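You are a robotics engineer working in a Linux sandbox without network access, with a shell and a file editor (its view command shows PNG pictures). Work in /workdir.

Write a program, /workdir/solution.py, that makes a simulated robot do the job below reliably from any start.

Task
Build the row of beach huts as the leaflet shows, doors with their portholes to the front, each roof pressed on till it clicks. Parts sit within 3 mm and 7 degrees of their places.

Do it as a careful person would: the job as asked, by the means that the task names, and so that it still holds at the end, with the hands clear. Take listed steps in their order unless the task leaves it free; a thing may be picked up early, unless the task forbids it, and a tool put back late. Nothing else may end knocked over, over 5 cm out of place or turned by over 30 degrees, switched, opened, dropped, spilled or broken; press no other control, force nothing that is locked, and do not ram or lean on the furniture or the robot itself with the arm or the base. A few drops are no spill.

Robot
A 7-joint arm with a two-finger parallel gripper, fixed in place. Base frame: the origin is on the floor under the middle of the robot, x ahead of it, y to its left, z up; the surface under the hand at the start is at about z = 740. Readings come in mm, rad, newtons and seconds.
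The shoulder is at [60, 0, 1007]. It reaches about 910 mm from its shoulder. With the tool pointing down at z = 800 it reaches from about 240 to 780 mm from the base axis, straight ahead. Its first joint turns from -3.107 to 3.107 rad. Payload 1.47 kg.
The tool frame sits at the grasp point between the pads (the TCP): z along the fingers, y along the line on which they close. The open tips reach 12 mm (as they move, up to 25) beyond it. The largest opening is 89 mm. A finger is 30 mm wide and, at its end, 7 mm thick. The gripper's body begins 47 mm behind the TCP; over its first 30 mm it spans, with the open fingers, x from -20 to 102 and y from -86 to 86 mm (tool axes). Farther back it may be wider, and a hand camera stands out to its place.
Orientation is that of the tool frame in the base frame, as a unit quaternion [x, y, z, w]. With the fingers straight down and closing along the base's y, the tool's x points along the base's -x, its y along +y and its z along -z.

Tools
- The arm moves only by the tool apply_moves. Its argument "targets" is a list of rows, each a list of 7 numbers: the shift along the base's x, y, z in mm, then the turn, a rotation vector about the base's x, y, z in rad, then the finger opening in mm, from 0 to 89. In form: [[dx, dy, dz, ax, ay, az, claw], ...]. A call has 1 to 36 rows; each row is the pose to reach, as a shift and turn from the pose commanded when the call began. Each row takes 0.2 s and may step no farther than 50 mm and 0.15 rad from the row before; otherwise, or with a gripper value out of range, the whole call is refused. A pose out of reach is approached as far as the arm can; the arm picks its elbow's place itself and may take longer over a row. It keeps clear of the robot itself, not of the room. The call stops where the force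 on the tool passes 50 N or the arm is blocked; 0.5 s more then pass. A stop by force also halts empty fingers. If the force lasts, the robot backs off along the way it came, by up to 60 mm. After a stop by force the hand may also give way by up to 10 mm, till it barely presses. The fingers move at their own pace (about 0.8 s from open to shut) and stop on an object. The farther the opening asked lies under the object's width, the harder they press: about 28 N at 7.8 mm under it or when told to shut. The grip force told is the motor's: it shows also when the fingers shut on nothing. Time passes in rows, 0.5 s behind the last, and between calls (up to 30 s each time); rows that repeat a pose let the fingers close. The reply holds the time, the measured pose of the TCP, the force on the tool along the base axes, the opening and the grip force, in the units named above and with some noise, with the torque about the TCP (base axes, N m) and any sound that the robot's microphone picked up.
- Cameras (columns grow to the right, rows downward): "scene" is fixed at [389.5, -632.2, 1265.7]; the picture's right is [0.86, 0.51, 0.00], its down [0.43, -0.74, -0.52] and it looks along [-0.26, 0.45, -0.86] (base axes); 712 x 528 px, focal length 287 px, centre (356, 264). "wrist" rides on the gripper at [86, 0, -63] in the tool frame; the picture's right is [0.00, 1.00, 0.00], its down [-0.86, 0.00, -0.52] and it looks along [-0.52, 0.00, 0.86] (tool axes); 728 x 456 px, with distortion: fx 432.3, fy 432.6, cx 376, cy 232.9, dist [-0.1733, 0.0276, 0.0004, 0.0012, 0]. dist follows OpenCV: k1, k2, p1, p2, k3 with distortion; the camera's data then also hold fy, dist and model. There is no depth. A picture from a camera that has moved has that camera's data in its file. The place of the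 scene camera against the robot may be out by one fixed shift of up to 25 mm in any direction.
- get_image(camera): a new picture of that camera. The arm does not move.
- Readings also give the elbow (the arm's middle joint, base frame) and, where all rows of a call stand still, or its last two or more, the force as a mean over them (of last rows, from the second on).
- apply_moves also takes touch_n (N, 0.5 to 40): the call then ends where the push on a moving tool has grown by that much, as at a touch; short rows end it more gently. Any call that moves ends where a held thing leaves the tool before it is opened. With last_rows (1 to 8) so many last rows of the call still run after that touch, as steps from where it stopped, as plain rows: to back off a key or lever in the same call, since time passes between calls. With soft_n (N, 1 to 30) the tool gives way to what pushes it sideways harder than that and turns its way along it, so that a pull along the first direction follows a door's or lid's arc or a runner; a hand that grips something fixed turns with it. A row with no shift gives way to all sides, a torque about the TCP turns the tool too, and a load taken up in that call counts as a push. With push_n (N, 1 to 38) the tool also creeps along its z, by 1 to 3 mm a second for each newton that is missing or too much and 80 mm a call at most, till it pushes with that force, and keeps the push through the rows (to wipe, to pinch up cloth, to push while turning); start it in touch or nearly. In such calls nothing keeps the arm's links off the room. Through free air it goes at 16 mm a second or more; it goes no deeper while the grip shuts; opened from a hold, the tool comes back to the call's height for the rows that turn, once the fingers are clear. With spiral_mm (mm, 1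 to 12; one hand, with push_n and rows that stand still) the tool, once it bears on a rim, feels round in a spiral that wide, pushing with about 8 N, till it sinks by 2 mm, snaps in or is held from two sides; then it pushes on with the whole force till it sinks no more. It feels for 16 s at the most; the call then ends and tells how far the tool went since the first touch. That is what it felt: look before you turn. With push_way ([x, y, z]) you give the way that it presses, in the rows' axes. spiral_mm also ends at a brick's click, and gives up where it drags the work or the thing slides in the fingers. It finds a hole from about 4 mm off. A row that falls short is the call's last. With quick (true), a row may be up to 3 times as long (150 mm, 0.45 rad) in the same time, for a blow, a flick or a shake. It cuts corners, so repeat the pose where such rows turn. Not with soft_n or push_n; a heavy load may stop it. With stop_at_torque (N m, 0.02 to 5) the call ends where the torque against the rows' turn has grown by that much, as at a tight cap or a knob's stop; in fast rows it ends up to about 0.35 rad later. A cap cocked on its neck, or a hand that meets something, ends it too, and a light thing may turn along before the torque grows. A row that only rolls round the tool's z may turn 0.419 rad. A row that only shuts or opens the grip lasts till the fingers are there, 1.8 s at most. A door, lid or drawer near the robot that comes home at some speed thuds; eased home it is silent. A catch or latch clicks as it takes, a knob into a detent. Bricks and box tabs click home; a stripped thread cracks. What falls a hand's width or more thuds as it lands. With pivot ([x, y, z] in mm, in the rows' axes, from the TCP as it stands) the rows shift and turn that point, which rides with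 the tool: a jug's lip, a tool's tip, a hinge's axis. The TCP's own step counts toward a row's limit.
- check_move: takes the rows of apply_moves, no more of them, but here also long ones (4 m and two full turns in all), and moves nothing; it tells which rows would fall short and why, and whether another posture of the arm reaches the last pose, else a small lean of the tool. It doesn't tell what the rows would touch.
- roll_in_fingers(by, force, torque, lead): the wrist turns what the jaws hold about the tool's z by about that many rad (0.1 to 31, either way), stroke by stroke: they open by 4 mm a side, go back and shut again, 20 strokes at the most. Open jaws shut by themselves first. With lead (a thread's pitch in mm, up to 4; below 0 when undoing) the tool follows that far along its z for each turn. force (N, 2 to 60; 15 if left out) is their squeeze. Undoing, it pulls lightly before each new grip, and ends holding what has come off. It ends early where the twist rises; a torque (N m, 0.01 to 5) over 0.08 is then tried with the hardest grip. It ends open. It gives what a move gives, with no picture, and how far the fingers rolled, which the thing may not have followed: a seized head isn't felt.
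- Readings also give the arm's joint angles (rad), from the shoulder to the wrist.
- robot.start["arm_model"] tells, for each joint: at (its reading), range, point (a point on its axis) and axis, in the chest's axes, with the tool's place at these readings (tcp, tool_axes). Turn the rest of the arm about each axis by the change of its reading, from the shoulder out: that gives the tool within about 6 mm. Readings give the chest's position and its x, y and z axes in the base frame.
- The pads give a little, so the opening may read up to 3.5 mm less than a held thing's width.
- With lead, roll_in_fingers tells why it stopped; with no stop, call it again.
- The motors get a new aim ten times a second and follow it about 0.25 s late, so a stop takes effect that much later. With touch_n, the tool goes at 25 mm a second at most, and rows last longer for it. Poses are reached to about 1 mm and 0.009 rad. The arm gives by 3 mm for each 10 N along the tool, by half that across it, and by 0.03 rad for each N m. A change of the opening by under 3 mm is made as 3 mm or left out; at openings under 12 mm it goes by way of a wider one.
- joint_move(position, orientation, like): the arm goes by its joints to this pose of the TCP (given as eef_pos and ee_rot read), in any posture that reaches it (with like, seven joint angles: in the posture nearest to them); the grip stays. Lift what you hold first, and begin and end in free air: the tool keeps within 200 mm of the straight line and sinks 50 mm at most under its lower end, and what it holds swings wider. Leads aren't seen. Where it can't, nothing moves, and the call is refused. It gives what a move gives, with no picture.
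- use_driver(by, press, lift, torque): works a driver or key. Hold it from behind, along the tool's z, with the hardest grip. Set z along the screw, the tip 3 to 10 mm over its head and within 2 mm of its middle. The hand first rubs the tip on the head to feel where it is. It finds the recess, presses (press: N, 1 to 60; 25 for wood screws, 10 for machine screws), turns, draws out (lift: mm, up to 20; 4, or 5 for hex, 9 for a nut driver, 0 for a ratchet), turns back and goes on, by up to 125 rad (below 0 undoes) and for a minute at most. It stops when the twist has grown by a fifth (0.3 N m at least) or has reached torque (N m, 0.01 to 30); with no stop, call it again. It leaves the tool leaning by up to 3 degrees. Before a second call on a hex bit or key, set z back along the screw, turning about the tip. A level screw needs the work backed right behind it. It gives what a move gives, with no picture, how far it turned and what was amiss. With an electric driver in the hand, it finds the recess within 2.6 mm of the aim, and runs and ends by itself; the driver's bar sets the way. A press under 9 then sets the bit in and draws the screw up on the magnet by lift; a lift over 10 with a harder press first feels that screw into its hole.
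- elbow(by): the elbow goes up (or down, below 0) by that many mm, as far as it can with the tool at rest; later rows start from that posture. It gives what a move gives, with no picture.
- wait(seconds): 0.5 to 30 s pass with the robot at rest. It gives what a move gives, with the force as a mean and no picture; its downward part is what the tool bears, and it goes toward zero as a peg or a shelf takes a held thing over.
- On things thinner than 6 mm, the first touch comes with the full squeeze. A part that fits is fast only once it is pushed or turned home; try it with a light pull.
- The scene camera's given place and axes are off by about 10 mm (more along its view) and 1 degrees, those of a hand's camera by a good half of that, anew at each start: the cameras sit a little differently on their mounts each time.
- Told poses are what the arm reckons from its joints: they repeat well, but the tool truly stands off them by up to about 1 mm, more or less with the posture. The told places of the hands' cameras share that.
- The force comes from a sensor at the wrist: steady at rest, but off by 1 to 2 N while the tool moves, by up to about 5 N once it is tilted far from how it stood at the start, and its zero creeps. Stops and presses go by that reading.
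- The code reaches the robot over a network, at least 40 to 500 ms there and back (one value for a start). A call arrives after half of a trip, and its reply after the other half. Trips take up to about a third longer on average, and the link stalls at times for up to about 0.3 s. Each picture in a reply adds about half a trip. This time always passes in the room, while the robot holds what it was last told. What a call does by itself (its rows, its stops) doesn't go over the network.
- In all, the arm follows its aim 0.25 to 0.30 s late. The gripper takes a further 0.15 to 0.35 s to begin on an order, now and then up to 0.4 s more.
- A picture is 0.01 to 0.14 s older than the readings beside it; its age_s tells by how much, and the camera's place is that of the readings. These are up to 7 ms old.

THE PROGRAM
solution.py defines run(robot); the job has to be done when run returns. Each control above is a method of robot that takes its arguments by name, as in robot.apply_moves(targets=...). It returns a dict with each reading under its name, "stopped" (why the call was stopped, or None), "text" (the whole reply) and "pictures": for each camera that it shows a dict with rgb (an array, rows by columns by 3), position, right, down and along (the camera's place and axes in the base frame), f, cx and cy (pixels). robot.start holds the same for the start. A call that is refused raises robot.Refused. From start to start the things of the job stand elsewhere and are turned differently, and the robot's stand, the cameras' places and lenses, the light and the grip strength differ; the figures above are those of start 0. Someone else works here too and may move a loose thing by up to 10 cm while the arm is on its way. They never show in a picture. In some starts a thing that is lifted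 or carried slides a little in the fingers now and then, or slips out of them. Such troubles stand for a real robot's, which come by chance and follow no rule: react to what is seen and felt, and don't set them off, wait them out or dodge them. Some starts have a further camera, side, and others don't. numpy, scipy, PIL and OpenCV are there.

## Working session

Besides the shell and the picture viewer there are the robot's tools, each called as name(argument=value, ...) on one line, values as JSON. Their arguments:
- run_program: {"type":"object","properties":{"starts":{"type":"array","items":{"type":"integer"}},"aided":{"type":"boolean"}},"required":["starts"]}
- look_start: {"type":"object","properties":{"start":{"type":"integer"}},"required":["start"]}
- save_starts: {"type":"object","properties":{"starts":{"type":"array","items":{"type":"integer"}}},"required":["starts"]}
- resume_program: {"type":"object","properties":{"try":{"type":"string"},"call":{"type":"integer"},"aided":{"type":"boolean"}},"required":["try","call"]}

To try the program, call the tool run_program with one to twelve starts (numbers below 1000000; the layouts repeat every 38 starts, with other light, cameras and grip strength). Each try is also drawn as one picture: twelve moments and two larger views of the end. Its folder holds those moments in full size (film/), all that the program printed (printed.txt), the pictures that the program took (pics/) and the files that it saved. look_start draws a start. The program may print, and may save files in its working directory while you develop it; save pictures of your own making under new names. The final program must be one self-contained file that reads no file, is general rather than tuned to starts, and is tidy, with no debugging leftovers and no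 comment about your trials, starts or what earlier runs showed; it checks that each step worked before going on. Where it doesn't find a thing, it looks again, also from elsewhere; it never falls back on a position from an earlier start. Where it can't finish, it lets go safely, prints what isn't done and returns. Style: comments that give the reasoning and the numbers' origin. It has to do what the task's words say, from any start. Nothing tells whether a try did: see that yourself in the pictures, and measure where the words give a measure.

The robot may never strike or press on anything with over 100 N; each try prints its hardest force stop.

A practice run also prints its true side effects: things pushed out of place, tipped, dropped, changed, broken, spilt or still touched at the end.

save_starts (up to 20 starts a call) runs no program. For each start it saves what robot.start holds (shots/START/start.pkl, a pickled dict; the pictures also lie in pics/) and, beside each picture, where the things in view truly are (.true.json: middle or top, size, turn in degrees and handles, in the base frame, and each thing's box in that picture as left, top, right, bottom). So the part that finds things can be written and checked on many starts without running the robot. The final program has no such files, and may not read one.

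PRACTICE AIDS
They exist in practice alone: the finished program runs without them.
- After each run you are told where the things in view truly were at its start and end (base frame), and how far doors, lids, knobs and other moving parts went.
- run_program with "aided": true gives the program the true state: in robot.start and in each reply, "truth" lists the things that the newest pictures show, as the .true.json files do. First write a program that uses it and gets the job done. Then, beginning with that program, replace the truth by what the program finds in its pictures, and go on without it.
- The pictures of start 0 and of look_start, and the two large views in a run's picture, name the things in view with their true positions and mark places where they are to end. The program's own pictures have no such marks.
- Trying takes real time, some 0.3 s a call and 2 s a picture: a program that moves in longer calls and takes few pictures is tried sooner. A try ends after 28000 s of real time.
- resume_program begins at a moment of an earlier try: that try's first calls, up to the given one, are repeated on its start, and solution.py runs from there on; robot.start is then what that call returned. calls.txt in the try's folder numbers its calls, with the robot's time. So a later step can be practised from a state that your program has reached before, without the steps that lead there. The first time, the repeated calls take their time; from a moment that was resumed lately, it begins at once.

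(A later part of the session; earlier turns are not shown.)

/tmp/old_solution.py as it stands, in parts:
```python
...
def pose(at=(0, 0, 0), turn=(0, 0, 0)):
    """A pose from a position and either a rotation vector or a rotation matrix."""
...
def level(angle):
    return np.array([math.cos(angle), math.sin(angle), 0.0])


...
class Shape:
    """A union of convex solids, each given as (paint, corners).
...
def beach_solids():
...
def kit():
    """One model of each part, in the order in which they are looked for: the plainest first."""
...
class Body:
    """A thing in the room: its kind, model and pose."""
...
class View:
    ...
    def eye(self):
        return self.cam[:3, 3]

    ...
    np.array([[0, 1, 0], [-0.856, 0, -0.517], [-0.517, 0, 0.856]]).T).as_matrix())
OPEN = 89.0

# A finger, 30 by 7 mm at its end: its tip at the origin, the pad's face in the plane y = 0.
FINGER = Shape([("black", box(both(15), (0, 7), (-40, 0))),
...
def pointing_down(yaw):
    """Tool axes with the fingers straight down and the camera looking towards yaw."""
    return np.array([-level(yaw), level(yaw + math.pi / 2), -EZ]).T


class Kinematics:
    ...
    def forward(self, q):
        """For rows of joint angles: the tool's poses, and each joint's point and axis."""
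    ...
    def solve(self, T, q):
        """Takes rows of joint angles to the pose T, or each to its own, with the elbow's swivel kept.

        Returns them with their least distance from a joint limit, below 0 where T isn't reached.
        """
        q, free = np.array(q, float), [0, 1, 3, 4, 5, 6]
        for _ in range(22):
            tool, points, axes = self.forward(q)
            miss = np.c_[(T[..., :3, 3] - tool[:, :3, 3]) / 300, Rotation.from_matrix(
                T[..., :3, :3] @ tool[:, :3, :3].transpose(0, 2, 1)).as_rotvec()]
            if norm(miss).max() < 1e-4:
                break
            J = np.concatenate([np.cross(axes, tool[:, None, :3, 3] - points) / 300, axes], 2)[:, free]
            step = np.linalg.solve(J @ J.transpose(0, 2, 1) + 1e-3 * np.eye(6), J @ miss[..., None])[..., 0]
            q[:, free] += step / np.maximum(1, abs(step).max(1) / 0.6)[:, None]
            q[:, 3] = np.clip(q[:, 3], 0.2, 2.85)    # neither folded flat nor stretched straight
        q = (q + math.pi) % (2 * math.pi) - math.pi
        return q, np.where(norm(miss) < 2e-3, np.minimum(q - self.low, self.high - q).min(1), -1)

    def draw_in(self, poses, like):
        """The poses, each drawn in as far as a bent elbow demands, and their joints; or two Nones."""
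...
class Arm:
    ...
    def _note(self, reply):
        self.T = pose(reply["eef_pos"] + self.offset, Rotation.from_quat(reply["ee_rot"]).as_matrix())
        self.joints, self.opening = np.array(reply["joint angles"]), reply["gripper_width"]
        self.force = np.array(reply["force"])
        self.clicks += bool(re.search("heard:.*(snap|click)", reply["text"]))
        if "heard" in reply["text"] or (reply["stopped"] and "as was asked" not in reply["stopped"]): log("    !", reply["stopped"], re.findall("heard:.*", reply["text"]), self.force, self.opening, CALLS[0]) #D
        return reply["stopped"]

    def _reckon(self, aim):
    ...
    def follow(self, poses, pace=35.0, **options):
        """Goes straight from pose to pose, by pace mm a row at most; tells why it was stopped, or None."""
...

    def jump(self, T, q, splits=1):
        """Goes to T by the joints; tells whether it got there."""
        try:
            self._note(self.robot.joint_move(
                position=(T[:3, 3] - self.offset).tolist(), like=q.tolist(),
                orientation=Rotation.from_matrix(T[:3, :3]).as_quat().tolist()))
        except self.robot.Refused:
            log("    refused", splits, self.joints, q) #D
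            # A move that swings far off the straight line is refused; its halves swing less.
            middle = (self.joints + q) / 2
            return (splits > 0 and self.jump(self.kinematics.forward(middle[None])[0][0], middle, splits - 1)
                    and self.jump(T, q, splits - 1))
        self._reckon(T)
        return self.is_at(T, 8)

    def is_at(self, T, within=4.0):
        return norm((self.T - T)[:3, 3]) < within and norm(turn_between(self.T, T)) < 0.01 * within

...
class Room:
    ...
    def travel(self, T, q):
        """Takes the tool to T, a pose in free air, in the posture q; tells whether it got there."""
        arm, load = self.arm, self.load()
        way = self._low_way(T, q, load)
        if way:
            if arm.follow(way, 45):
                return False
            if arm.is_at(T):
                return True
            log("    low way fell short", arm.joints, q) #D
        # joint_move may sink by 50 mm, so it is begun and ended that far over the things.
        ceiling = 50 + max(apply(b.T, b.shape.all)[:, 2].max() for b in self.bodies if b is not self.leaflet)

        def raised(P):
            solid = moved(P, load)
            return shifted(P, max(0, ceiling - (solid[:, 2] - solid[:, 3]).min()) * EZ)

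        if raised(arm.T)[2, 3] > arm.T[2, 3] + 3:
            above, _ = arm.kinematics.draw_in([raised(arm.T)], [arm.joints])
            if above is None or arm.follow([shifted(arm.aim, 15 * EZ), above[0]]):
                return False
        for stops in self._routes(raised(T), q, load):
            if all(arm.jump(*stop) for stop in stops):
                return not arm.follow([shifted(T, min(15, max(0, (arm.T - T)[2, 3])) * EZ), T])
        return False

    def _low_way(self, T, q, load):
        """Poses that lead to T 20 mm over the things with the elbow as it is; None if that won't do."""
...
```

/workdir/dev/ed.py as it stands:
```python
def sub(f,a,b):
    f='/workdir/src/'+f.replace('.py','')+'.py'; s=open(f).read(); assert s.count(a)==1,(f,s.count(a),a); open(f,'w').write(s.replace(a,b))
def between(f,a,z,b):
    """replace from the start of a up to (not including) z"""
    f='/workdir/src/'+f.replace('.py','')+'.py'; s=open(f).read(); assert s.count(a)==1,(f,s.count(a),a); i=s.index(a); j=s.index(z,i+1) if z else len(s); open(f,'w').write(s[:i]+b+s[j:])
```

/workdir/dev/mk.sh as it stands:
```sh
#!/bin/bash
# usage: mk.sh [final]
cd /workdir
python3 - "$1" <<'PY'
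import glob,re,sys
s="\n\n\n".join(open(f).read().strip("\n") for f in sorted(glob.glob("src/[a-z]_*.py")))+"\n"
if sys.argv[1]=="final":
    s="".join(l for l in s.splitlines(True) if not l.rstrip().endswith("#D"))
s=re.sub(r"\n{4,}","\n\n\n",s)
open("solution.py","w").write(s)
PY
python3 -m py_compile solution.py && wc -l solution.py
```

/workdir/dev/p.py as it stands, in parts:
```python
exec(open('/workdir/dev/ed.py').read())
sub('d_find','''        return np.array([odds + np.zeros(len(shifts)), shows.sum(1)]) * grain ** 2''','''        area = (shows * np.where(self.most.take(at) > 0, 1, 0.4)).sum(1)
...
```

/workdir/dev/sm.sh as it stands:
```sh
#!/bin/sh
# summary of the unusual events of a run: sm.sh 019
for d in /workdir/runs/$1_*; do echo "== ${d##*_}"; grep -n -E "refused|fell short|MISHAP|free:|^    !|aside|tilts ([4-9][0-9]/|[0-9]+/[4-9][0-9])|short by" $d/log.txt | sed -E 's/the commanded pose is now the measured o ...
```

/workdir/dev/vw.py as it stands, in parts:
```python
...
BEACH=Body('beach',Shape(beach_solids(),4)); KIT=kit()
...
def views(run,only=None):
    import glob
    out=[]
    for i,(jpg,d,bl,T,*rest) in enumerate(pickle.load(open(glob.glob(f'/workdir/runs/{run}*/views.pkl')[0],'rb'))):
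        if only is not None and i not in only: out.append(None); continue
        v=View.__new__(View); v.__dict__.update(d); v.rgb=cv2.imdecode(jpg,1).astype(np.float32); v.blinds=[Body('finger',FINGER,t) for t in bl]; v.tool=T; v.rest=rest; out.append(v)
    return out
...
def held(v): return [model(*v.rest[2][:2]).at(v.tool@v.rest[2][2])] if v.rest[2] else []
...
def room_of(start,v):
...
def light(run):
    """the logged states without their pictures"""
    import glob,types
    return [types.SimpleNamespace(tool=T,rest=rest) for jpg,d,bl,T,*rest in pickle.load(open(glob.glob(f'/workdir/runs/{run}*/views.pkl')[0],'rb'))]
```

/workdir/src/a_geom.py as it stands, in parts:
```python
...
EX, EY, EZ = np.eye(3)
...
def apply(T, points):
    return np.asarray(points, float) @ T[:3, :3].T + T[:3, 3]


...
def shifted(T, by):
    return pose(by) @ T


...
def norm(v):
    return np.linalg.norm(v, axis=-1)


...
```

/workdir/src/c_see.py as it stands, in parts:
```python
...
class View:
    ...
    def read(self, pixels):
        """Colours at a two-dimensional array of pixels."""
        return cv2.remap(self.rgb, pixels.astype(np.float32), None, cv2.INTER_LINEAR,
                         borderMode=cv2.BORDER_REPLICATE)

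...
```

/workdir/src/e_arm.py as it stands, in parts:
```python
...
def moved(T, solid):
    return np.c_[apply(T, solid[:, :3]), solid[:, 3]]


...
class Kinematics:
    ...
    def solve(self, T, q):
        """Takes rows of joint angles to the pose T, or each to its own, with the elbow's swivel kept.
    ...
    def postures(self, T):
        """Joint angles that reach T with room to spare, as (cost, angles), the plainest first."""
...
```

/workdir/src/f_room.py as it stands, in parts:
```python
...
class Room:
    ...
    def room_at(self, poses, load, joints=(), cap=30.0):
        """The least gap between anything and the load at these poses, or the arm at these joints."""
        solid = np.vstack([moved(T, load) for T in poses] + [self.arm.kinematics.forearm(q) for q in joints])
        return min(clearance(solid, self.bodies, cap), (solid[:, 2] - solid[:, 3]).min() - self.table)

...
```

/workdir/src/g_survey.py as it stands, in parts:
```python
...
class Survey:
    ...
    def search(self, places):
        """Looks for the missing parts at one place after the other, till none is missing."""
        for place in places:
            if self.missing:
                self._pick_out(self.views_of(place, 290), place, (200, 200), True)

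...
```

```bash
cd /workdir; export OMP_NUM_THREADS=1 OPENBLAS_NUM_THREADS=1; cat > /tmp/t1.py <<'EOF'
exec(open('/workdir/dev/vw.py').read())
for run,start,vi in (('023_start126',126,95),('023_start128',128,112),('023_start128',128,226),('022_start122',122,93)):
    L=light(run); v=L[vi]; room=room_of(start,v); arm=room.arm; K=arm.kinematics
    arm.T=arm.aim=shifted(v.tool,-40*EZ); arm.opening=13 if room.held.kind=='finial' else 58 if room.held.kind=='boat' else 43
    print(run,room.held,arm.T[:3,3],arm.T[:3,2],arm.T[:3,0])
    ps=K.postures(arm.T); print([ (round(c,2),q.round(2).tolist()) for c,q in ps[:3]])
    if not ps: continue
    arm.joints=ps[0][1]
    for dz in (0,40,80,120,160):
        print('  up',dz,*K.solve(shifted(arm.T,dz*EZ),[arm.joints]))
    load=room.load(); ceiling = 50 + max(apply(b.T, b.shape.all)[:, 2].max() for b in room.bodies if b is not room.leaflet)
    s=moved(arm.T,load); print('  raise by',ceiling-(s[:,2]-s[:,3]).min())
EOF
python3 /tmp/t1.py
```

```text
023_start126 finial [ 400.71 -153.68  832.09] [-0.18  0.01 -0.98] [ 0.98 -0.06 -0.18]
[(np.float64(0.02), [-0.39, 0.02, 0.0, 2.41, -0.08, 0.87, -0.28]), (np.float64(0.31), [-0.09, 0.02, -0.3, 2.41, -0.07, 0.87, -0.28]), (np.float64(0.32), [-0.69, 0.02, 0.3, 2.41, -0.09, 0.87, -0.27])]
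  up 0 [[-0.39  0.02  0.    2.41 -0.08  0.87 -0.28]] [0.52]
  up 40 [[-0.39 -0.06  0.    2.37 -0.07  1.   -0.29]] [0.65]
  up 80 [[-0.39 -0.12  0.    2.31 -0.07  1.12 -0.3 ]] [0.77]
  up 120 [[-0.39 -0.17  0.    2.24 -0.06  1.24 -0.3 ]] [0.89]
  up 160 [[-0.39 -0.2   0.    2.15 -0.06  1.35 -0.31]] [1.]
  raise by 124.3572797901437
023_start128 finial [ 335.45 -154.6   823.49] [-0.12  0.13 -0.98] [ 0.68 -0.72 -0.17]
[(np.float64(0.01), [-0.54, -0.14, 0.0, 2.63, 0.07, 0.82, 0.22]), (np.float64(0.3), [-0.24, -0.14, -0.3, 2.63, 0.01, 0.82, 0.27]), (np.float64(0.33), [-0.84, -0.14, 0.3, 2.62, 0.13, 0.83, 0.18])]
  up 0 [[-0.54 -0.14  0.    2.63  0.07  0.82  0.22]] [0.47]
  up 40 [[-0.54 -0.23  0.    2.58  0.06  0.96  0.23]] [0.58]
  up 80 [[-0.54 -0.31  0.    2.52  0.06  1.1   0.24]] [0.64]
  up 120 [[-0.55 -0.36  0.    2.45  0.05  1.23  0.25]] [0.71]
  up 160 [[-0.55 -0.4   0.    2.36  0.05  1.35  0.25]] [0.8]
  raise by 131.90124841421766
023_start128 boat [ 662.8  -190.48  950.95] [-0.13  0.18 -0.98] [-0.6   0.77  0.22]
[(np.float64(0.02), [-0.35, 0.84, 0.0, 0.83, 0.12, 1.65, -2.59]), (np.float64(0.32), [-0.49, 0.85, 0.3, 0.83, -0.09, 1.65, -2.5]), (np.float64(0.37), [-0.22, 0.86, -0.3, 0.83, 0.33, 1.68, -2.67])]
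  up 0 [[-0.35  0.84  0.    0.83  0.12  1.65 -2.59]] [0.47]
  up 40 [[-0.36  0.94  0.    0.54  0.13  1.85 -2.56]] [0.19]
  up 80 [[-0.36  0.84  0.    0.6   0.12  1.87 -2.56]] [-1.]
  up 120 [[-0.36  0.62  0.    0.92  0.12  1.77 -2.58]] [-1.]
  up 160 [[-0.36  0.62  0.    0.83  0.11  1.86 -2.57]] [-1.]
  raise by -0.2787595856268581
022_start122 red door [ 146.81 -597.95  895.35] [-0.35  0.3  -0.88] [ 0.74 -0.49 -0.46]
[(np.float64(0.05), [-1.31, 1.0, 0.0, 0.73, -0.27, 1.81, -0.73]), (np.float64(0.31), [-1.19, 1.01, -0.3, 0.74, -0.05, 1.79, -0.81]), (np.float64(0.4), [-1.42, 1.02, 0.3, 0.72, -0.5, 1.85, -0.65])]
  up 0 [[-1.31  1.    0.    0.73 -0.27  1.81 -0.73]] [0.38]
  up 40 [[-1.3   1.12  0.    0.4  -0.29  2.02 -0.78]] [0.05]
  up 80 [[-1.3   1.09  0.    0.34 -0.3   2.09 -0.8 ]] [-1.]
  up 120 [[-1.31  0.77  0.    0.82 -0.27  1.93 -0.75]] [-1.]
  up 160 [[-1.31  0.73  0.    0.8  -0.26  2.   -0.76]] [-1.]
  raise by 0.5230148935879697
```

```bash
cd /workdir; cp solution.py /tmp/keep.py; cat > solution.py <<'EOF'
def run(robot):
    print(robot.start["joint angles"], robot.start["eef_pos"], robot.start["ee_rot"], robot.start["text"][:300])
EOF
sed -n '436,452p' runs/023_start126/calls.txt | tr '\n' ';'
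```

```text
436 1003.3 s apply_moves;437 1005.1 s apply_moves;438 1006.5 s apply_moves;439 1008.6 s apply_moves;440 1008.8 s get_image;441 1012.1 s apply_moves;442 1014.7 s apply_moves;443 1016.3 s apply_moves;444 1017.7 s apply_moves;445 1019.5 s apply_moves;446 1021.1 s apply_moves;447 1022.5 s apply_moves;448 1024.4 s apply_moves;449 1029.7 s apply_moves;450 1029.9 s get_image;451 1033.5 s joint_move;452 1035.1 s apply_moves;
```

resume_program(try="023_start126", call=438)

```text
start 126: the program ran to its end; ended at 1007 s after 0 calls; force stops 0; side effects: hut finial2 is still touched; picture: runs/024_start126/film.png
truly, at the start (base frame, mm): model beach middle [514.0, 142.0, 756.0], turned -89.0 degrees; red beach hut middle [437.0, 386.0, 774.0], turned 168.0 degrees; yellow hut door middle [495.0, -80.0, 775.0], turned -90.0 degrees; finial middle [304.0, 129.0, 760.0], turned -160.0 degrees; yellow beach hut middle [402.0, 597.0, 774.0], turned -104.0 degrees; blue hut door middle [555.0, -80.0, 775.0], turned -90.0 degrees; finial middle [431.0, -155.0, 770.0], turned 14.0 degrees; green beach hut middle [347.0, 432.0, 774.0], turned 151.0 degrees; red hut door middle [495.0, -150.0, 775.0], turned -90.0 degrees; finial middle [402.0, -155.0, 768.0], turned -61.0 degrees; blue beach hut middle [381.0, 512.0, 774.0], turned -104.0 degrees; green hut door middle [555.0, -150.0, 775.0], turned -90.0 degrees; finial middle [463.0, -201.0, 768.0], turned 165.0 degrees; rowing boat middle [304.0, -194.0, 751.0], turned -150.0 degrees; gull post middle [370.0, -340.0, 768.0], turned 1.0 degrees; parasol middle [351.0, -283.0, 778.0], turned -45.0 degrees
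truly, at the end (base frame, mm): model beach middle [514.0, 142.0, 756.0], turned -89.0 degrees; red beach hut middle [552.0, 254.0, 786.0], turned -89.0 degrees; yellow hut door middle [532.0, 253.0, 785.0], turned -89.0 degrees; finial middle [553.0, 254.0, 843.0], turned -171.0 degrees; yellow beach hut middle [553.0, 180.0, 786.0], turned -89.0 degrees; blue hut door middle [534.0, 180.0, 785.0], turned -89.0 degrees; finial middle [553.0, 180.0, 843.0], turned 89.0 degrees; green beach hut middle [554.0, 106.0, 786.0], turned -89.0 degrees; red hut door middle [535.0, 106.0, 785.0], turned -89.0 degrees; finial middle [402.0, -155.0, 813.0], turned -61.0 degrees; blue beach hut middle [556.0, 32.0, 786.0], turned -89.0 degrees; green hut door middle [536.0, 32.0, 785.0], turned -89.0 degrees; finial middle [463.0, -201.0, 768.0], turned 165.0 degrees; rowing boat middle [304.0, -194.0, 751.0], turned -150.0 degrees; gull post middle [370.0, -340.0, 768.0], turned 1.0 degrees; parasol middle [351.0, -283.0, 778.0], turned -45.0 degrees
[1.306, -0.225, -1.689, 2.398, -0.354, 0.923, -0.065] [402.0, -154.6, 832.5] [0.996, -0.029, -0.089, -0.001] clock: 1006.5
eef_pos: [402.0, -154.6, 832.5]
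ee_rot: [0.996, -0.029, -0.089, -0.001]
force: [1.0, -0.2, 0.0]
mean force: [0.7, 0.15, 0.49]
moment: [-0.01, 0.12, -0.03]
gripper_width: 12.8
grip_force: 17.7
joint angles: [1.306, -0.225, -1.689, 2.398, -0.354, 0.923, -0.065]
elbow: [92.1, -82.0, 1291.
```

```bash
cd /workdir; export OMP_NUM_THREADS=1 OPENBLAS_NUM_THREADS=1; cp /tmp/keep.py /tmp/old_solution.py; cat > /tmp/e5.py <<'EOF'
exec(open('/workdir/dev/ed.py').read())
sub('e_arm', '''        """Takes rows of joint angles to the pose T, or each to its own, with the elbow's swivel kept.

        Returns them with their least distance from a joint limit, below 0 where T isn't reached.
        """
        q, free = np.array(q, float), [0, 1, 3, 4, 5, 6]
''', '''        """Takes rows of joint angles to the pose T, or each to its own.

        Returns them with their least distance from a joint limit, below 0 where T isn't reached.
        The elbow's swivel is stiff: it moves much only where the upper arm stands upright and must.
        """
        q, ease = np.array(q, float), np.array([1, 1, 0.3, 1, 1, 1, 1])
''')
sub('e_arm', "- points) / 300, axes], 2)[:, free]\n", "- points) / 300, axes], 2) * ease[:, None]\n")
sub('e_arm', "1e-3 * np.eye(6), J @ miss[..., None])[..., 0]\n            q[:, free] += step", "1e-3 * np.eye(7), J @ miss[..., None])[..., 0] * ease\n            q += step")
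between('e_arm', '''    def jump(self, T, q, splits=1):''', '''    def is_at(''', '''    def jump(self, T, q, splits=1):
        """Goes to T by the joints; tells why it didn't get there, or None."""
        try:
            stopped = self._note(self.robot.joint_move(
                position=(T[:3, 3] - self.offset).tolist(), like=q.tolist(),
                orientation=Rotation.from_matrix(T[:3, :3]).as_quat().tolist()))
        except self.robot.Refused:
            log("    refused", splits, self.joints, q) #D
            if not splits:
                return NO_WAY
            # A move that swings far off the straight line is refused; its halves swing less.
            middle = (self.joints + q) / 2
            return self.jump(self.kinematics.forward(middle[None])[0][0], middle, 0) or self.jump(T, q, 0)
        self._reckon(T)
        return stopped or (None if self.is_at(T, 8) else NO_WAY)

''')
sub('e_arm', 'OPEN = 89.0\n', 'OPEN = 89.0\nNO_WAY = "no way there"\n')
sub('f_room', '''            if all(arm.jump(*stop) for stop in stops):
                return not arm.follow([shifted(T, min(15, max(0, (arm.T - T)[2, 3])) * EZ), T])
        return False
''', '''            stopped = next(filter(None, (arm.jump(*stop) for stop in stops)), None)
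            if stopped != NO_WAY:
                return not (stopped or arm.follow([shifted(T, min(15, max(0, (arm.T - T)[2, 3])) * EZ), T]))
        log("    no route", arm.joints, q, T[:3, 3]) #D
        return False
''')
sub('f_room', '''            if above is None or arm.follow(''', '''            log("    no raise", arm.joints) if above is None else None #D
            if above is None or arm.follow(''')
EOF
python3 /tmp/e5.py; sh dev/mk.sh; cat > /tmp/t2.py <<'EOF'
import sys
exec(open('/workdir/dev/vw.py').read())
exec(open(sys.argv[1]).read()); KIT=kit(); BEACH=Body('beach',Shape(beach_solids(),4))
def log(*a,**k): print(*a)
L=light('023_start126'); v=L[95]; room=room_of(126,v); arm=room.arm; K=arm.kinematics
arm.joints=np.array([1.306, -0.225, -1.689, 2.398, -0.354, 0.923, -0.065]); arm.T=arm.aim=K.forward(arm.joints[None])[0][0]; arm.opening=13
print(K.draw_in([shifted(arm.T,124*EZ)],[arm.joints])[1])
T=L[101].tool; q=K.postures(T)[0][1]; print('target',T[:3,3],q)
w=room._low_way(T,q,room.load()); print('low way',w and len(w))
rng=np.random.default_rng(0); ok=0; cs=[]; t=time.time() if 'time' in dir() else 0
for i in range(300):
    P=pose((rng.uniform(280,800)*level(rng.uniform(-1.5,1)))+EZ*rng.uniform(770,1000),(pose(turn=rng.uniform(0,1.3)*level(rng.uniform(0,7)))@pose(turn=pointing_down(rng.uniform(0,7))))[:3,:3])
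    p=K.postures(P); cs.append(p[0][0] if p else 9)
cs=np.array(cs); print('reached',(cs<9).sum(),'cost',np.percentile(cs[cs<9],(25,50,75,90)))
# from drifted postures: can the hand be raised, and is there a low way
n=m=0
for i in range(200):
    j=np.array([0,rng.uniform(-.4,.6),rng.uniform(-2,2),rng.uniform(1.8,2.6),0,1,0]); j[0]=-j[2]*.8-.3
    (j,),(mg,)=K.solve(pose(rng.uniform(320,480)*level(-.3)+830*EZ,pointing_down(rng.uniform(0,7))),[j])
    if mg>.1:
        P=K.forward(j[None])[0][0]; n+=1; m+=K.draw_in([shifted(P,124*EZ)],[j])[1] is None
print('raise fails',m,'of',n)
EOF
python3 /tmp/t2.py /tmp/old_solution.py; python3 /tmp/t2.py solution.py
```

```text
2393 solution.py
None
target [553.75 107.33 909.37] [ 0.26  0.26  0.    1.86 -0.13  1.15  2.44]
low way None
reached 225 cost [0.04 0.13 0.38 1.29]
raise fails 55 of 141
[[ 0.66 -0.31 -0.96  2.22 -0.3   1.3  -0.09]]
target [553.75 107.33 909.37] [ 0.29  0.26 -0.03  1.86 -0.12  1.14  2.44]
low way 24
reached 225 cost [0.06 0.14 0.37 1.28]
raise fails 0 of 175
```

run_program(starts=[135,137,138,139,140])

```text
start 135: the program ran to its end; ended at 1449 s after 630 calls; force stops 0; side effects: none; picture: runs/025_start135/film.png
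truly, at the start (base frame, mm): model beach middle [541.0, -411.0, 756.0], turned -131.0 degrees; red beach hut middle [670.0, -190.0, 774.0], turned -128.0 degrees; yellow hut door middle [364.0, -548.0, 775.0], turned -135.0 degrees; finial middle [112.0, -641.0, 760.0], turned 130.0 degrees; yellow beach hut middle [714.0, 10.0, 774.0], turned -100.0 degrees; blue hut door middle [406.0, -591.0, 775.0], turned -135.0 degrees; finial middle [242.0, -546.0, 768.0], turned -70.0 degrees; green beach hut middle [600.0, -124.0, 774.0], turned 36.0 degrees; red hut door middle [315.0, -598.0, 775.0], turned -135.0 degrees; finial middle [265.0, -593.0, 768.0], turned 55.0 degrees; blue beach hut middle [656.0, -67.0, 774.0], turned -128.0 degrees; green hut door middle [357.0, -640.0, 775.0], turned -135.0 degrees; finial middle [313.0, -557.0, 768.0], turned -73.0 degrees; rowing boat middle [182.0, -627.0, 759.0], turned 162.0 degrees; gull post middle [246.0, -767.0, 768.0], turned -155.0 degrees; parasol middle [175.0, -486.0, 770.0], turned -41.0 degrees
truly, at the end (base frame, mm): model beach middle [541.0, -411.0, 756.0], turned -131.0 degrees; red beach hut middle [644.0, -353.0, 786.0], turned -131.0 degrees; yellow hut door middle [629.0, -340.0, 785.0], turned -131.0 degrees; finial middle [644.0, -353.0, 843.0], turned 180.0 degrees; yellow beach hut middle [596.0, -409.0, 786.0], turned -130.0 degrees; blue hut door middle [580.0, -396.0, 785.0], turned -129.0 degrees; finial middle [596.0, -409.0, 843.0], turned -17.0 degrees; green beach hut middle [548.0, -465.0, 786.0], turned -131.0 degrees; red hut door middle [532.0, -451.0, 785.0], turned -131.0 degrees; finial middle [499.0, -521.0, 843.0], turned 67.0 degrees; blue beach hut middle [499.0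, -521.0, 786.0], turned -131.0 degrees; green hut door middle [483.0, -508.0, 785.0], turned -131.0 degrees; finial middle [548.0, -465.0, 843.0], turned -28.0 degrees; rowing boat middle [568.0, -308.0, 764.0], turned -131.0 degrees; gull post middle [428.0, -470.0, 779.0], turned -131.0 degrees; parasol middle [477.0, -414.0, 780.0], turned -71.0 degrees
The row of beach huts is built.

start 137: the program ran to its end; ended at 1301 s after 615 calls; force stops 0; side effects: none; picture: runs/025_start137/film.png
truly, at the start (base frame, mm): model beach middle [514.0, -368.0, 756.0], turned -128.0 degrees; red beach hut middle [665.0, -182.0, 774.0], turned -132.0 degrees; yellow hut door middle [364.0, -548.0, 775.0], turned -135.0 degrees; finial middle [407.0, -239.0, 760.0], turned -136.0 degrees; yellow beach hut middle [745.0, 2.0, 774.0], turned 139.0 degrees; blue hut door middle [406.0, -591.0, 775.0], turned -135.0 degrees; finial middle [297.0, -523.0, 770.0], turned -135.0 degrees; green beach hut middle [600.0, -124.0, 774.0], turned -132.0 degrees; red hut door middle [315.0, -598.0, 775.0], turned -135.0 degrees; finial middle [280.0, -628.0, 768.0], turned -62.0 degrees; blue beach hut middle [659.0, -58.0, 774.0], turned -132.0 degrees; green hut door middle [357.0, -640.0, 775.0], turned -135.0 degrees; finial middle [232.0, -561.0, 768.0], turned 83.0 degrees; rowing boat middle [59.0, -560.0, 753.0], turned -154.0 degrees; gull post middle [204.0, -459.0, 768.0], turned -102.0 degrees; parasol middle [131.0, -677.0, 770.0], turned 114.0 degrees
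truly, at the end (base frame, mm): model beach middle [514.0, -368.0, 756.0], turned -128.0 degrees; red beach hut middle [614.0, -306.0, 786.0], turned -128.0 degrees; yellow hut door middle [598.0, -293.0, 785.0], turned -128.0 degrees; finial middle [613.0, -306.0, 843.0], turned -131.0 degrees; yellow beach hut middle [568.0, -364.0, 786.0], turned -128.0 degrees; blue hut door middle [552.0, -352.0, 785.0], turned -129.0 degrees; finial middle [568.0, -364.0, 843.0], turned -101.0 degrees; green beach hut middle [522.0, -422.0, 786.0], turned -128.0 degrees; red hut door middle [506.0, -410.0, 785.0], turned -128.0 degrees; finial middle [477.0, -480.0, 843.0], turned -34.0 degrees; blue beach hut middle [477.0, -480.0, 786.0], turned -128.0 degrees; green hut door middle [461.0, -468.0, 785.0], turned -128.0 degrees; finial middle [522.0, -422.0, 843.0], turned 145.0 degrees; rowing boat middle [536.0, -264.0, 764.0], turned -128.0 degrees; gull post middle [403.0, -432.0, 779.0], turned -128.0 degrees; parasol middle [449.0, -375.0, 780.0], turned 112.0 degrees
The row of beach huts is built.

start 138: the program ran to its end; ended at 1336 s after 631 calls; force stops 0; side effects: none; picture: runs/025_start138/film.png
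truly, at the start (base frame, mm): model beach middle [416.0, -429.0, 756.0], turned -139.0 degrees; red beach hut middle [583.0, -228.0, 774.0], turned -130.0 degrees; yellow hut door middle [258.0, -583.0, 775.0], turned -135.0 degrees; finial middle [91.0, -783.0, 760.0], turned -38.0 degrees; yellow beach hut middle [630.0, -37.0, 774.0], turned -130.0 degrees; blue hut door middle [300.0, -626.0, 775.0], turned -135.0 degrees; finial middle [109.0, -596.0, 754.0], turned -134.0 degrees; green beach hut middle [515.0, -157.0, 774.0], turned -129.0 degrees; red hut door middle [208.0, -633.0, 775.0], turned -135.0 degrees; finial middle [182.0, -623.0, 768.0], turned 133.0 degrees; blue beach hut middle [573.0, -104.0, 774.0], turned -130.0 degrees; green hut door middle [251.0, -675.0, 775.0], turned -135.0 degrees; finial middle [146.0, -675.0, 768.0], turned -116.0 degrees; rowing boat middle [68.0, -722.0, 751.0], turned -85.0 degrees; gull post middle [255.0, -629.0, 776.0], turned -55.0 degrees; parasol middle [23.0, -636.0, 778.0], turned -132.0 degrees
truly, at the end (base frame, mm): model beach middle [416.0, -429.0, 756.0], turned -139.0 degrees; red beach hut middle [526.0, -387.0, 786.0], turned -139.0 degrees; yellow hut door middle [513.0, -373.0, 785.0], turned -139.0 degrees; finial middle [526.0, -387.0, 843.0], turned 55.0 degrees; yellow beach hut middle [470.0, -435.0, 786.0], turned -139.0 degrees; blue hut door middle [458.0, -420.0, 785.0], turned -139.0 degrees; finial middle [358.0, -532.0, 843.0], turned 104.0 degrees; green beach hut middle [415.0, -483.0, 786.0], turned -139.0 degrees; red hut door middle [402.0, -468.0, 785.0], turned -139.0 degrees; finial middle [470.0, -435.0, 843.0], turned 171.0 degrees; blue beach hut middle [358.0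, -531.0, 786.0], turned -139.0 degrees; green hut door middle [346.0, -516.0, 785.0], turned -139.0 degrees; finial middle [415.0, -484.0, 843.0], turned -77.0 degrees; rowing boat middle [457.0, -331.0, 764.0], turned -139.0 degrees; gull post middle [295.0, -471.0, 779.0], turned -140.0 degrees; parasol middle [352.0, -423.0, 780.0], turned -78.0 degrees
blue hut: it slipped out of the fingers.
The row of beach huts is built.

start 139: the program ran to its end; ended at 1463 s after 635 calls; force stops 0; side effects: none; picture: runs/025_start139/film.png
truly, at the start (base frame, mm): model beach middle [384.0, -380.0, 756.0], turned -127.0 degrees; red beach hut middle [510.0, -180.0, 774.0], turned -135.0 degrees; yellow hut door middle [223.0, -548.0, 775.0], turned -135.0 degrees; yellow beach hut middle [573.0, 6.0, 774.0], turned -135.0 degrees; blue hut door middle [265.0, -590.0, 775.0], turned -135.0 degrees; finial middle [109.0, -525.0, 768.0], turned 12.0 degrees; green beach hut middle [462.0, -116.0, 774.0], turned -169.0 degrees; red hut door middle [173.0, -598.0, 775.0], turned -135.0 degrees; finial middle [146.0, -592.0, 768.0], turned 33.0 degrees; blue beach hut middle [511.0, -56.0, 774.0], turned -135.0 degrees; green hut door middle [216.0, -640.0, 775.0], turned -135.0 degrees; rowing boat middle [123.0, -774.0, 756.0], turned 55.0 degrees; gull post middle [14.0, -523.0, 776.0], turned 83.0 degrees; parasol middle [49.0, -750.0, 770.0], turned 7.0 degrees; lifebuoy middle [95.0, -397.0, 745.0], turned -113.0 degrees; hut roof middle [572.0, -118.0, 762.0], turned -135.0 degrees
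truly, at the end (base frame, mm): model beach middle [384.0, -380.0, 756.0], turned -127.0 degrees; red beach hut middle [482.0, -315.0, 786.0], turned -127.0 degrees; yellow hut door middle [466.0, -303.0, 785.0], turned -127.0 degrees; finial middle [482.0, -315.0, 843.0], turned -89.0 degrees; yellow beach hut middle [438.0, -375.0, 786.0], turned -126.0 degrees; blue hut door middle [422.0, -363.0, 785.0], turned -126.0 degrees; finial middle [438.0, -375.0, 843.0], turned 62.0 degrees; green beach hut middle [394.0, -433.0, 786.0], turned -127.0 degrees; red hut door middle [377.0, -422.0, 785.0], turned -127.0 degrees; finial middle [394.0, -433.0, 843.0], turned 73.0 degrees; blue beach hut middle [350.0, -493.0, 786.0], turned -127.0 degrees; green hut door middle [334.0, -481.0, 785.0], turned -127.0 degrees; finial middle [350.0, -493.0, 843.0], turned -175.0 degrees; rowing boat middle [403.0, -275.0, 764.0], turned -127.0 degrees; gull post middle [275.0, -446.0, 779.0], turned -127.0 degrees; parasol middle [320.0, -388.0, 780.0], turned -67.0 degrees
yellow hut: it isn't where it was.
The row of beach huts is built.

start 140: the program ran to its end; ended at 1646 s after 680 calls; force stops 0; side effects: none; picture: runs/025_start140/film.png
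truly, at the start (base frame, mm): model beach middle [480.0, -326.0, 756.0], turned -131.0 degrees; red beach hut middle [571.0, -108.0, 774.0], turned -133.0 degrees; yellow hut door middle [293.0, -477.0, 775.0], turned -135.0 degrees; finial middle [382.0, -539.0, 760.0], turned 27.0 degrees; yellow beach hut middle [627.0, 102.0, 774.0], turned -170.0 degrees; blue hut door middle [336.0, -520.0, 775.0], turned -135.0 degrees; finial middle [226.0, -453.0, 770.0], turned -135.0 degrees; green beach hut middle [508.0, -48.0, 774.0], turned -133.0 degrees; red hut door middle [244.0, -527.0, 775.0], turned -135.0 degrees; finial middle [203.0, -508.0, 768.0], turned 153.0 degrees; blue beach hut middle [569.0, 16.0, 774.0], turned -133.0 degrees; green hut door middle [286.0, -569.0, 775.0], turned -135.0 degrees; rowing boat middle [174.0, -307.0, 753.0], turned -174.0 degrees; gull post middle [202.0, -642.0, 776.0], turned -83.0 degrees; parasol middle [102.0, -419.0, 771.0], turned -48.0 degrees; lifebuoy middle [457.0, -672.0, 745.0], turned -43.0 degrees
truly, at the end (base frame, mm): model beach middle [480.0, -326.0, 756.0], turned -131.0 degrees; red beach hut middle [583.0, -269.0, 786.0], turned -131.0 degrees; yellow hut door middle [567.0, -256.0, 785.0], turned -131.0 degrees; finial middle [437.0, -436.0, 843.0], turned 63.0 degrees; yellow beach hut middle [534.0, -324.0, 786.0], turned -131.0 degrees; blue hut door middle [519.0, -311.0, 785.0], turned -131.0 degrees; finial middle [583.0, -269.0, 843.0], turned -96.0 degrees; green beach hut middle [486.0, -380.0, 786.0], turned -131.0 degrees; red hut door middle [470.0, -366.0, 785.0], turned -131.0 degrees; finial middle [485.0, -380.0, 843.0], turned -168.0 degrees; blue beach hut middle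 [437.0, -435.0, 786.0], turned -131.0 degrees; green hut door middle [422.0, -423.0, 785.0], turned -131.0 degrees; finial middle [534.0, -324.0, 843.0], turned -136.0 degrees; rowing boat middle [507.0, -223.0, 764.0], turned -131.0 degrees; gull post middle [367.0, -384.0, 779.0], turned -131.0 degrees; parasol middle [415.0, -329.0, 780.0], turned -11.0 degrees
green hut: it slipped out of the fingers.
blue hut: it isn't where it was.
boat: it slipped out of the fingers.
The row of beach huts is built.
```

```bash
cd /workdir; sh dev/sm.sh 025 | cut -c1-150 | grep -v refused; grep -n "no route\|no raise" runs/025*/log.txt | cut -c1-170; grep -c refused runs/025*/log.txt; grep -h "peak" runs/025*/log.txt
```

```text
== start135
151:roof blue hut: cost 6.6 tilts 50/50 w57.0 rise 0 call 348
255:gull aside gull: cost 6.6 tilts 30/30 w14.0 rise 0 call 563
== start137
143:roof blue hut: cost 4.2 tilts 40/40 w57.0 rise 0 call 337
250:boat aside boat: cost 6.3 tilts 60/30 w58.7 rise 0 call 551
== start138
42: ! stopped in row 7: the held thing left the tool; ['heard: thud'] [ 0.5 -0.5 -0.5] 44.8 135
43: MISHAP blue hut: it slipped out of the fingers call 135
213:finial blue hut aside finial: cost 0.7 tilts 0/0 w13.0 rise 0 call 461
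218:finial blue hut: cost 6.8 tilts 60/30 w13.0 rise 6 call 481
== start139
20: MISHAP yellow hut: it isn't where it was call 83
265:boat aside boat: cost 4.3 tilts 27/50 w26.6 rise 0 call 571
== start140
34: ! stopped in row 5: the held thing left the tool; [] [ 0.2 -0.6 -0.2] 44.8 120
35: MISHAP green hut: it slipped out of the fingers call 121
42: MISHAP blue hut: it isn't where it was call 133
253:buoy: cost 6.9 tilts 40/40 w32.4 rise 0 call 544
265:boat aside boat: cost 0.7 tilts 12/10 w58.7 rise 0 call 575
270:boat aside boat: cost 5.5 tilts 30/60 w58.7 rise 0 call 595
278: ! the held thing left the tool; ['heard: thud'] [ 1.4 -1. 1.5] 48.3 629
279: MISHAP boat: it slipped out of the fingers call 629
runs/025_start135/log.txt:1
runs/025_start137/log.txt:1
runs/025_start138/log.txt:0
runs/025_start139/log.txt:0
runs/025_start140/log.txt:1
peak MB 508 cpu 139
peak MB 508 cpu 139
peak MB 509 cpu 149
peak MB 508 cpu 153
peak MB 508 cpu 231
```

View /workdir/runs/025_start140/film.png

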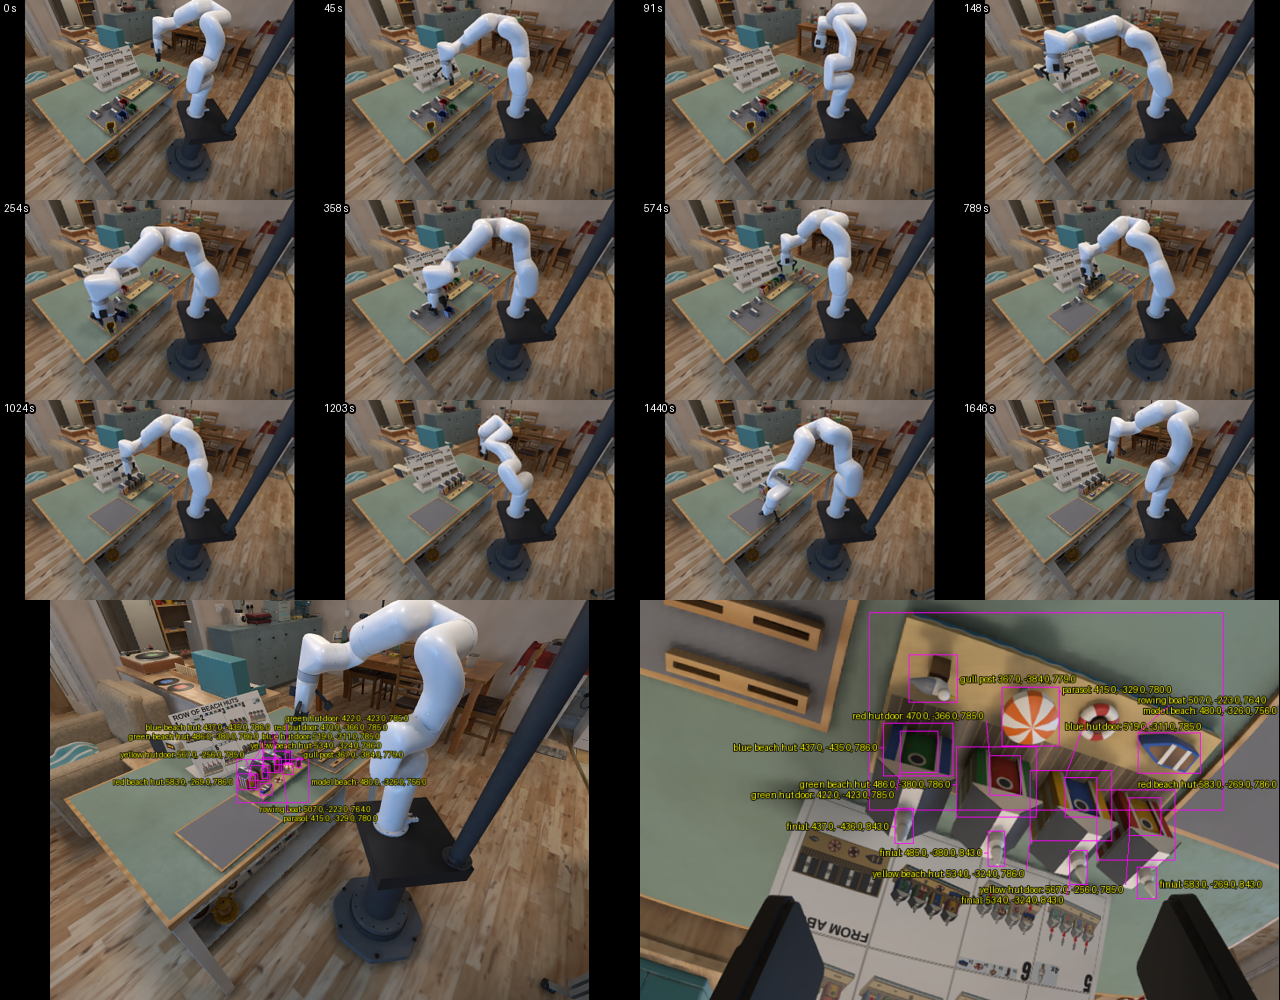

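```bash
cd /workdir; export OMP_NUM_THREADS=1; cat > /tmp/t3.py <<'EOF'
exec(open('/workdir/dev/vw.py').read())
import glob,collections
n=collections.Counter(); sl=collections.Counter()
for f in sorted(glob.glob('/workdir/runs/0*/views.pkl')):
    run=f.split('/')[-2]; r=int(run[:3])
    if r<16 or r in(17,18,21): continue
    d=f[:-9]; calls=[l.split() for l in open(d+'calls.txt') if l[0].isdigit()]; calls={int(c[0]):(float(c[1]),c[3]) for c in calls}
    L=open(d+'log.txt').read().split('\n'); V=light(run)
    for i,l in enumerate(L):
        m=re.match(r'(\S.*?): cost.* w(\S+).*call (\d+) view (\d+)',l)
        if not m or not L[i+2].strip().startswith('grip'): continue
        kind=(m[1].split(' aside ')[-1] if ' aside ' in m[1] else m[1].split(' on the')[0]).split()[-1]
        vi=int(m[4]); a=V[vi+1].rest[0]; nxt=[x for x in L[i+3:i+6] if 'refused' not in x][:2]
        slip=any('slipped' in x for x in nxt); b=int(re.search(r'call (\d+)',[x for x in nxt if 'slipped' in x][0])[1]) if slip else V[vi+2].rest[0]
        jm=any(calls.get(c,(0,''))[1]=='joint_move' for c in range(a+1,b+1))
        n[kind,jm]+=1; sl[kind,jm]+=slip
        if slip: print(run,kind,' '.join(f"{calls[c][1][0]}{calls[c][0]-calls[c-1][0]:.1f}" for c in range(a+4,b+1)))
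for k in sorted(n): print(k,n[k],sl[k],end='; ')
EOF
python3 /tmp/t3.py; sed -n '270,290p' runs/025_start140/log.txt | cut -c1-120 | sed 's/  */ /g'
```

```text
016_start38 finial a1.9 a1.7 a1.3
019_start57 boat a2.3 a1.7 a1.4 a5.5
020_start51 finial a1.6 a1.7 a1.2 a2.1
020_start55 hut a2.4 a1.9 a1.4 a5.0
020_start85 door a1.7 a1.4
022_start120 finial a2.2 a1.6 a1.2 a3.6
022_start120 gull a1.8 a1.7 a1.2 a4.0
022_start122 door a1.8 a1.6 a1.2 a1.5
023_start126 parasol a2.0 a1.8 a1.4 a1.6
023_start128 door a1.9 a1.8 a1.3
023_start128 boat a2.4 a1.7 a1.4 a2.1 j2.8 j1.8 j5.2 a2.1
023_start128 boat a2.3 a1.7 a1.3 a2.1 j2.2 j1.5 j4.6 a2.2
025_start138 hut a1.8 a1.6 a1.3 a1.9
025_start140 boat a2.5 a1.8 a1.5 a2.2 j2.1
('boat', False) 25 1; ('boat', True) 29 3; ('buoy', False) 24 0; ('buoy', True) 8 0; ('door', False) 124 3; ('door', True) 1 0; ('finial', False) 131 3; ('finial', True) 12 0; ('gull', False) 37 1; ('gull', True) 3 0; ('hut', False) 122 2; ('parasol', False) 30 1; ('parasol', True) 2 0; ('roof', False) 120 0; ('roof', True) 2 0; boat aside boat: cost 5.5 tilts 30/60 w58.7 rise 0 call 595 view 133
 seen boat [ 0.4 0.6 -0.4] [-0.1 0.2 1.4] 2.5 0.34
 grip 59.3 58.7 [ 0.5 -0.5 4. ] [-0.1 -0.1 0.6]
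 held [-0.3 -0.1 0. ] -0.1 2.4 0.59* | [-0.2 -0.1 0.2] -0.0 2.4 0.53 | [-0.9 -0.1 -0.4] -3.6 2.4 0.45 | 
 seen boat [0.4 0.3 0.3] [ 2.5 -1.1 0.9] 2.7 0.55
boat: cost 2.1 tilts 3/0 w58.7 rise 0 call 617 view 137
 seen boat [-0.6 -1.4 -0.4] [-3.9 0.7 -0.4] 2.7 0.54
 grip 59.3 58.7 [ 0.5 -0.1 1.4] [-0.1 -0.1 0.1]
 ! the held thing left the tool; the commanded pose is now the measured one ['heard: thud'] [ 1.4 -1. 1.5] 48.3 629
 MISHAP boat: it slipped out of the fingers call 629 view 139
found boat [-244. -142. -1.] 1 2.6 0.51
missing
boat: cost 2.3 tilts 1/0 w58.7 rise 0 call 638 view 142
 seen boat [-0.5 0. -0.7] [-0. -0.1 -0.2] 2.7 0.49
 grip 59.3 58.7 [ 0. -0.1 4.5] [-0.1 0.2 0.7]
 held [ 0.2 -0.1 0.4] 0.5 2.5 0.69* | [ 0. -0.1 0.5] 0.2 2.5 0.61 | [ 0.2 -0.1 0.5] 1.4 2.5 0.53 | 
 beach [-1.2 0.1 -0.2] 0.34
 held [0.1 0. 0.1] 0.5 2.3 0.69* | [0. 0. 0.1] 0.2 2.3 0.61 | [0.3 0. 0. ] 1.2 2.3 0.52 | 
 beach [ 0.1 0.1 -0.3] 0.38
 tap [0. 0.] left 2.2 of 8.0 [ 1. -0.1 1.3] [0.1 0.2]
 in: left 0.4 [ 0. -0.3 2.7]
```

```bash
cd /workdir; export OMP_NUM_THREADS=1 OPENBLAS_NUM_THREADS=1; cat > /tmp/t4.py <<'EOF'
exec(open('/workdir/dev/vw.py').read())
import glob,collections
def why(self,T,q,load):
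    arm, kinematics = self.arm, self.arm.kinematics
    (end,), (margin,) = kinematics.solve(T, [np.r_[q[:2], arm.joints[2], q[3:]]])
    change = abs(end - arm.joints)
    if margin < 0.12 or change[4] > 1.2: return f'end margin {margin:.2f} change {change.round(1)}'
    count = 3 + int(max(norm(T[:3, 3] - arm.T[:3, 3]) / 35, change.max() / 0.12))
    line = np.linspace(arm.joints, end, count)
    arc, least = kinematics.forward(line)[0], min(21, self.room_at([arm.T, T], load)) - 1
    arc[0], arc[-1] = arm.T, T; out=[]
    for free, lift in itertools.product((0, 2), (None, 0, 20, 40, 70, 100)):
        poses = arc.copy()
        poses[:, free:3, 3] = np.linspace(arm.T[free:3, 3], T[free:3, 3], count)
        if lift is not None: poses[:, 2, 3] = max(arm.T[2, 3], T[2, 3]) + lift
        way, joints = kinematics.draw_in(poses, line)
        if way is None: out.append('N'); continue
        if abs(np.diff(joints, axis=0)).max() > 0.4: out.append('J'); continue
        if self.room_at([], load, joints[::3]) < 12: out.append('A'); continue
        legs = [*np.linspace(arm.T, way[0], 4), *np.linspace(way[-1], T, 4)]
        a,b=self.room_at(way, load),self.room_at(legs, load)
        if a > (least if lift is None else 20) and b > least / 2: return 'ok'
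        out.append(f'{a:.0f}/{b:.0f}')
    return f'least {least:.0f} dJ7 {change[6]:.1f} '+' '.join(out)
for f in sorted(glob.glob('/workdir/runs/02[0235]*/views.pkl')):
    run=f.split('/')[-2]; d=f[:-9]; calls={int(l.split()[0]):l.split()[3] for l in open(d+'calls.txt') if l[0].isdigit()}
    V=light(run)
    for i in range(1,len(V)):
        if V[i].rest[2] and not V[i-1].rest[2] and any(calls[c]=='joint_move' for c in range(V[i-1].rest[0]+1,V[i].rest[0])):
            room=room_of(int(run.split('start')[1]),V[i]); arm=room.arm; K=arm.kinematics; k=room.held.kind
            arm.opening={'boat':59,'buoy':32,'roof':57,'parasol':40}.get(k,13); arm.T=arm.aim=V[i-1].tool; T=V[i].tool
            a,b=K.postures(arm.T),K.postures(T)
            if a and b: arm.joints=a[0][1]; print(run[4:],k,why(room,T,b[0][1],room.load()))
EOF
python3 /tmp/t4.py | cut -c1-150
```

```text
start108 finial end margin 0.79 change [1.3 0.1 0.  0.6 2.1 0.1 1.4]
start108 finial end margin 0.87 change [0.8 0.3 0.  0.9 1.5 0.4 3.8]
start108 boat ok
start51 finial end margin 0.82 change [1.2 0.4 0.  1.1 2.2 0.4 1.3]
start51 finial end margin 0.64 change [1.3 0.  0.  0.4 1.2 0.2 1.3]
start51 boat ok
start55 finial end margin 0.76 change [0.1 0.3 0.  1.1 2.1 0.1 1.2]
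start55 boat end margin 0.69 change [1.4 0.1 0.  0.2 1.8 0.2 3.5]
start55 boat end margin 0.06 change [0.4 0.2 0.1 0.3 0.  0.1 4.2]
start60 finial end margin 0.96 change [0.5 0.  0.  0.5 1.2 0.5 3.4]
start60 boat end margin 0.10 change [0.8 0.  0.1 0.1 0.  0.  4.6]
start85 finial end margin 0.92 change [1.4 0.1 0.  0.7 2.1 0.3 1.6]
start85 boat least 20 dJ7 3.7 A A A A -4/30 9/30 A A A -15/30 -4/30 12/30
start85 buoy least 20 dJ7 2.6 -22/30 -22/30 -16/30 -14/30 -6/30 7/30 A A A A A -47/30
start85 boat end margin 0.86 change [0.3 0.7 0.  1.2 1.4 1.  2.5]
start120 finial end margin 0.52 change [0.7 0.7 0.  1.6 1.8 0.8 3.9]
start120 boat ok
start120 gull end margin 0.51 change [1.4 0.5 0.  1.1 1.6 0.4 0.2]
start122 door end margin 0.20 change [0.6 0.5 1.  1.9 1.7 0.2 3.6]
start122 boat end margin 0.08 change [0.7 0.5 0.1 0.7 0.3 0.3 1.1]
start124 boat end margin -0.03 change [0.5 0.1 0.1 0.2 0.  0.1 4.9]
start126 parasol end margin 0.97 change [0.2 0.4 0.  1.  2.4 0.5 2. ]
start128 boat end margin -0.02 change [0.4 0.  0.1 0.1 0.  0.  1.8]
start130 buoy end margin 0.10 change [0.6 0.9 0.1 1.4 0.4 0.2 0.8]
start135 roof end margin 0.77 change [0.3 0.3 0.  0.4 1.9 0.3 3.7]
start135 buoy end margin 0.01 change [0.7 0.2 0.1 0.4 0.5 0.3 0.9]
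start137 buoy end margin 0.02 change [0.5 0.9 0.1 1.4 0.7 0.5 1.5]
start137 boat end margin 0.47 change [1.4 0.2 0.  0.4 1.5 0.1 3.9]
start138 finial end margin 0.88 change [0.6 0.4 0.  1.1 1.2 0.5 3.6]
start138 boat end margin 0.10 change [0.8 0.9 0.1 1.5 0.1 0.6 4.4]
start139 boat end margin -0.04 change [0.4 0.1 0.1 0.2 0.  0.  2.3]
start140 buoy end margin 0.55 change [0.8 0.7 0.  1.  1.9 0.2 3.7]
start140 boat ok
```

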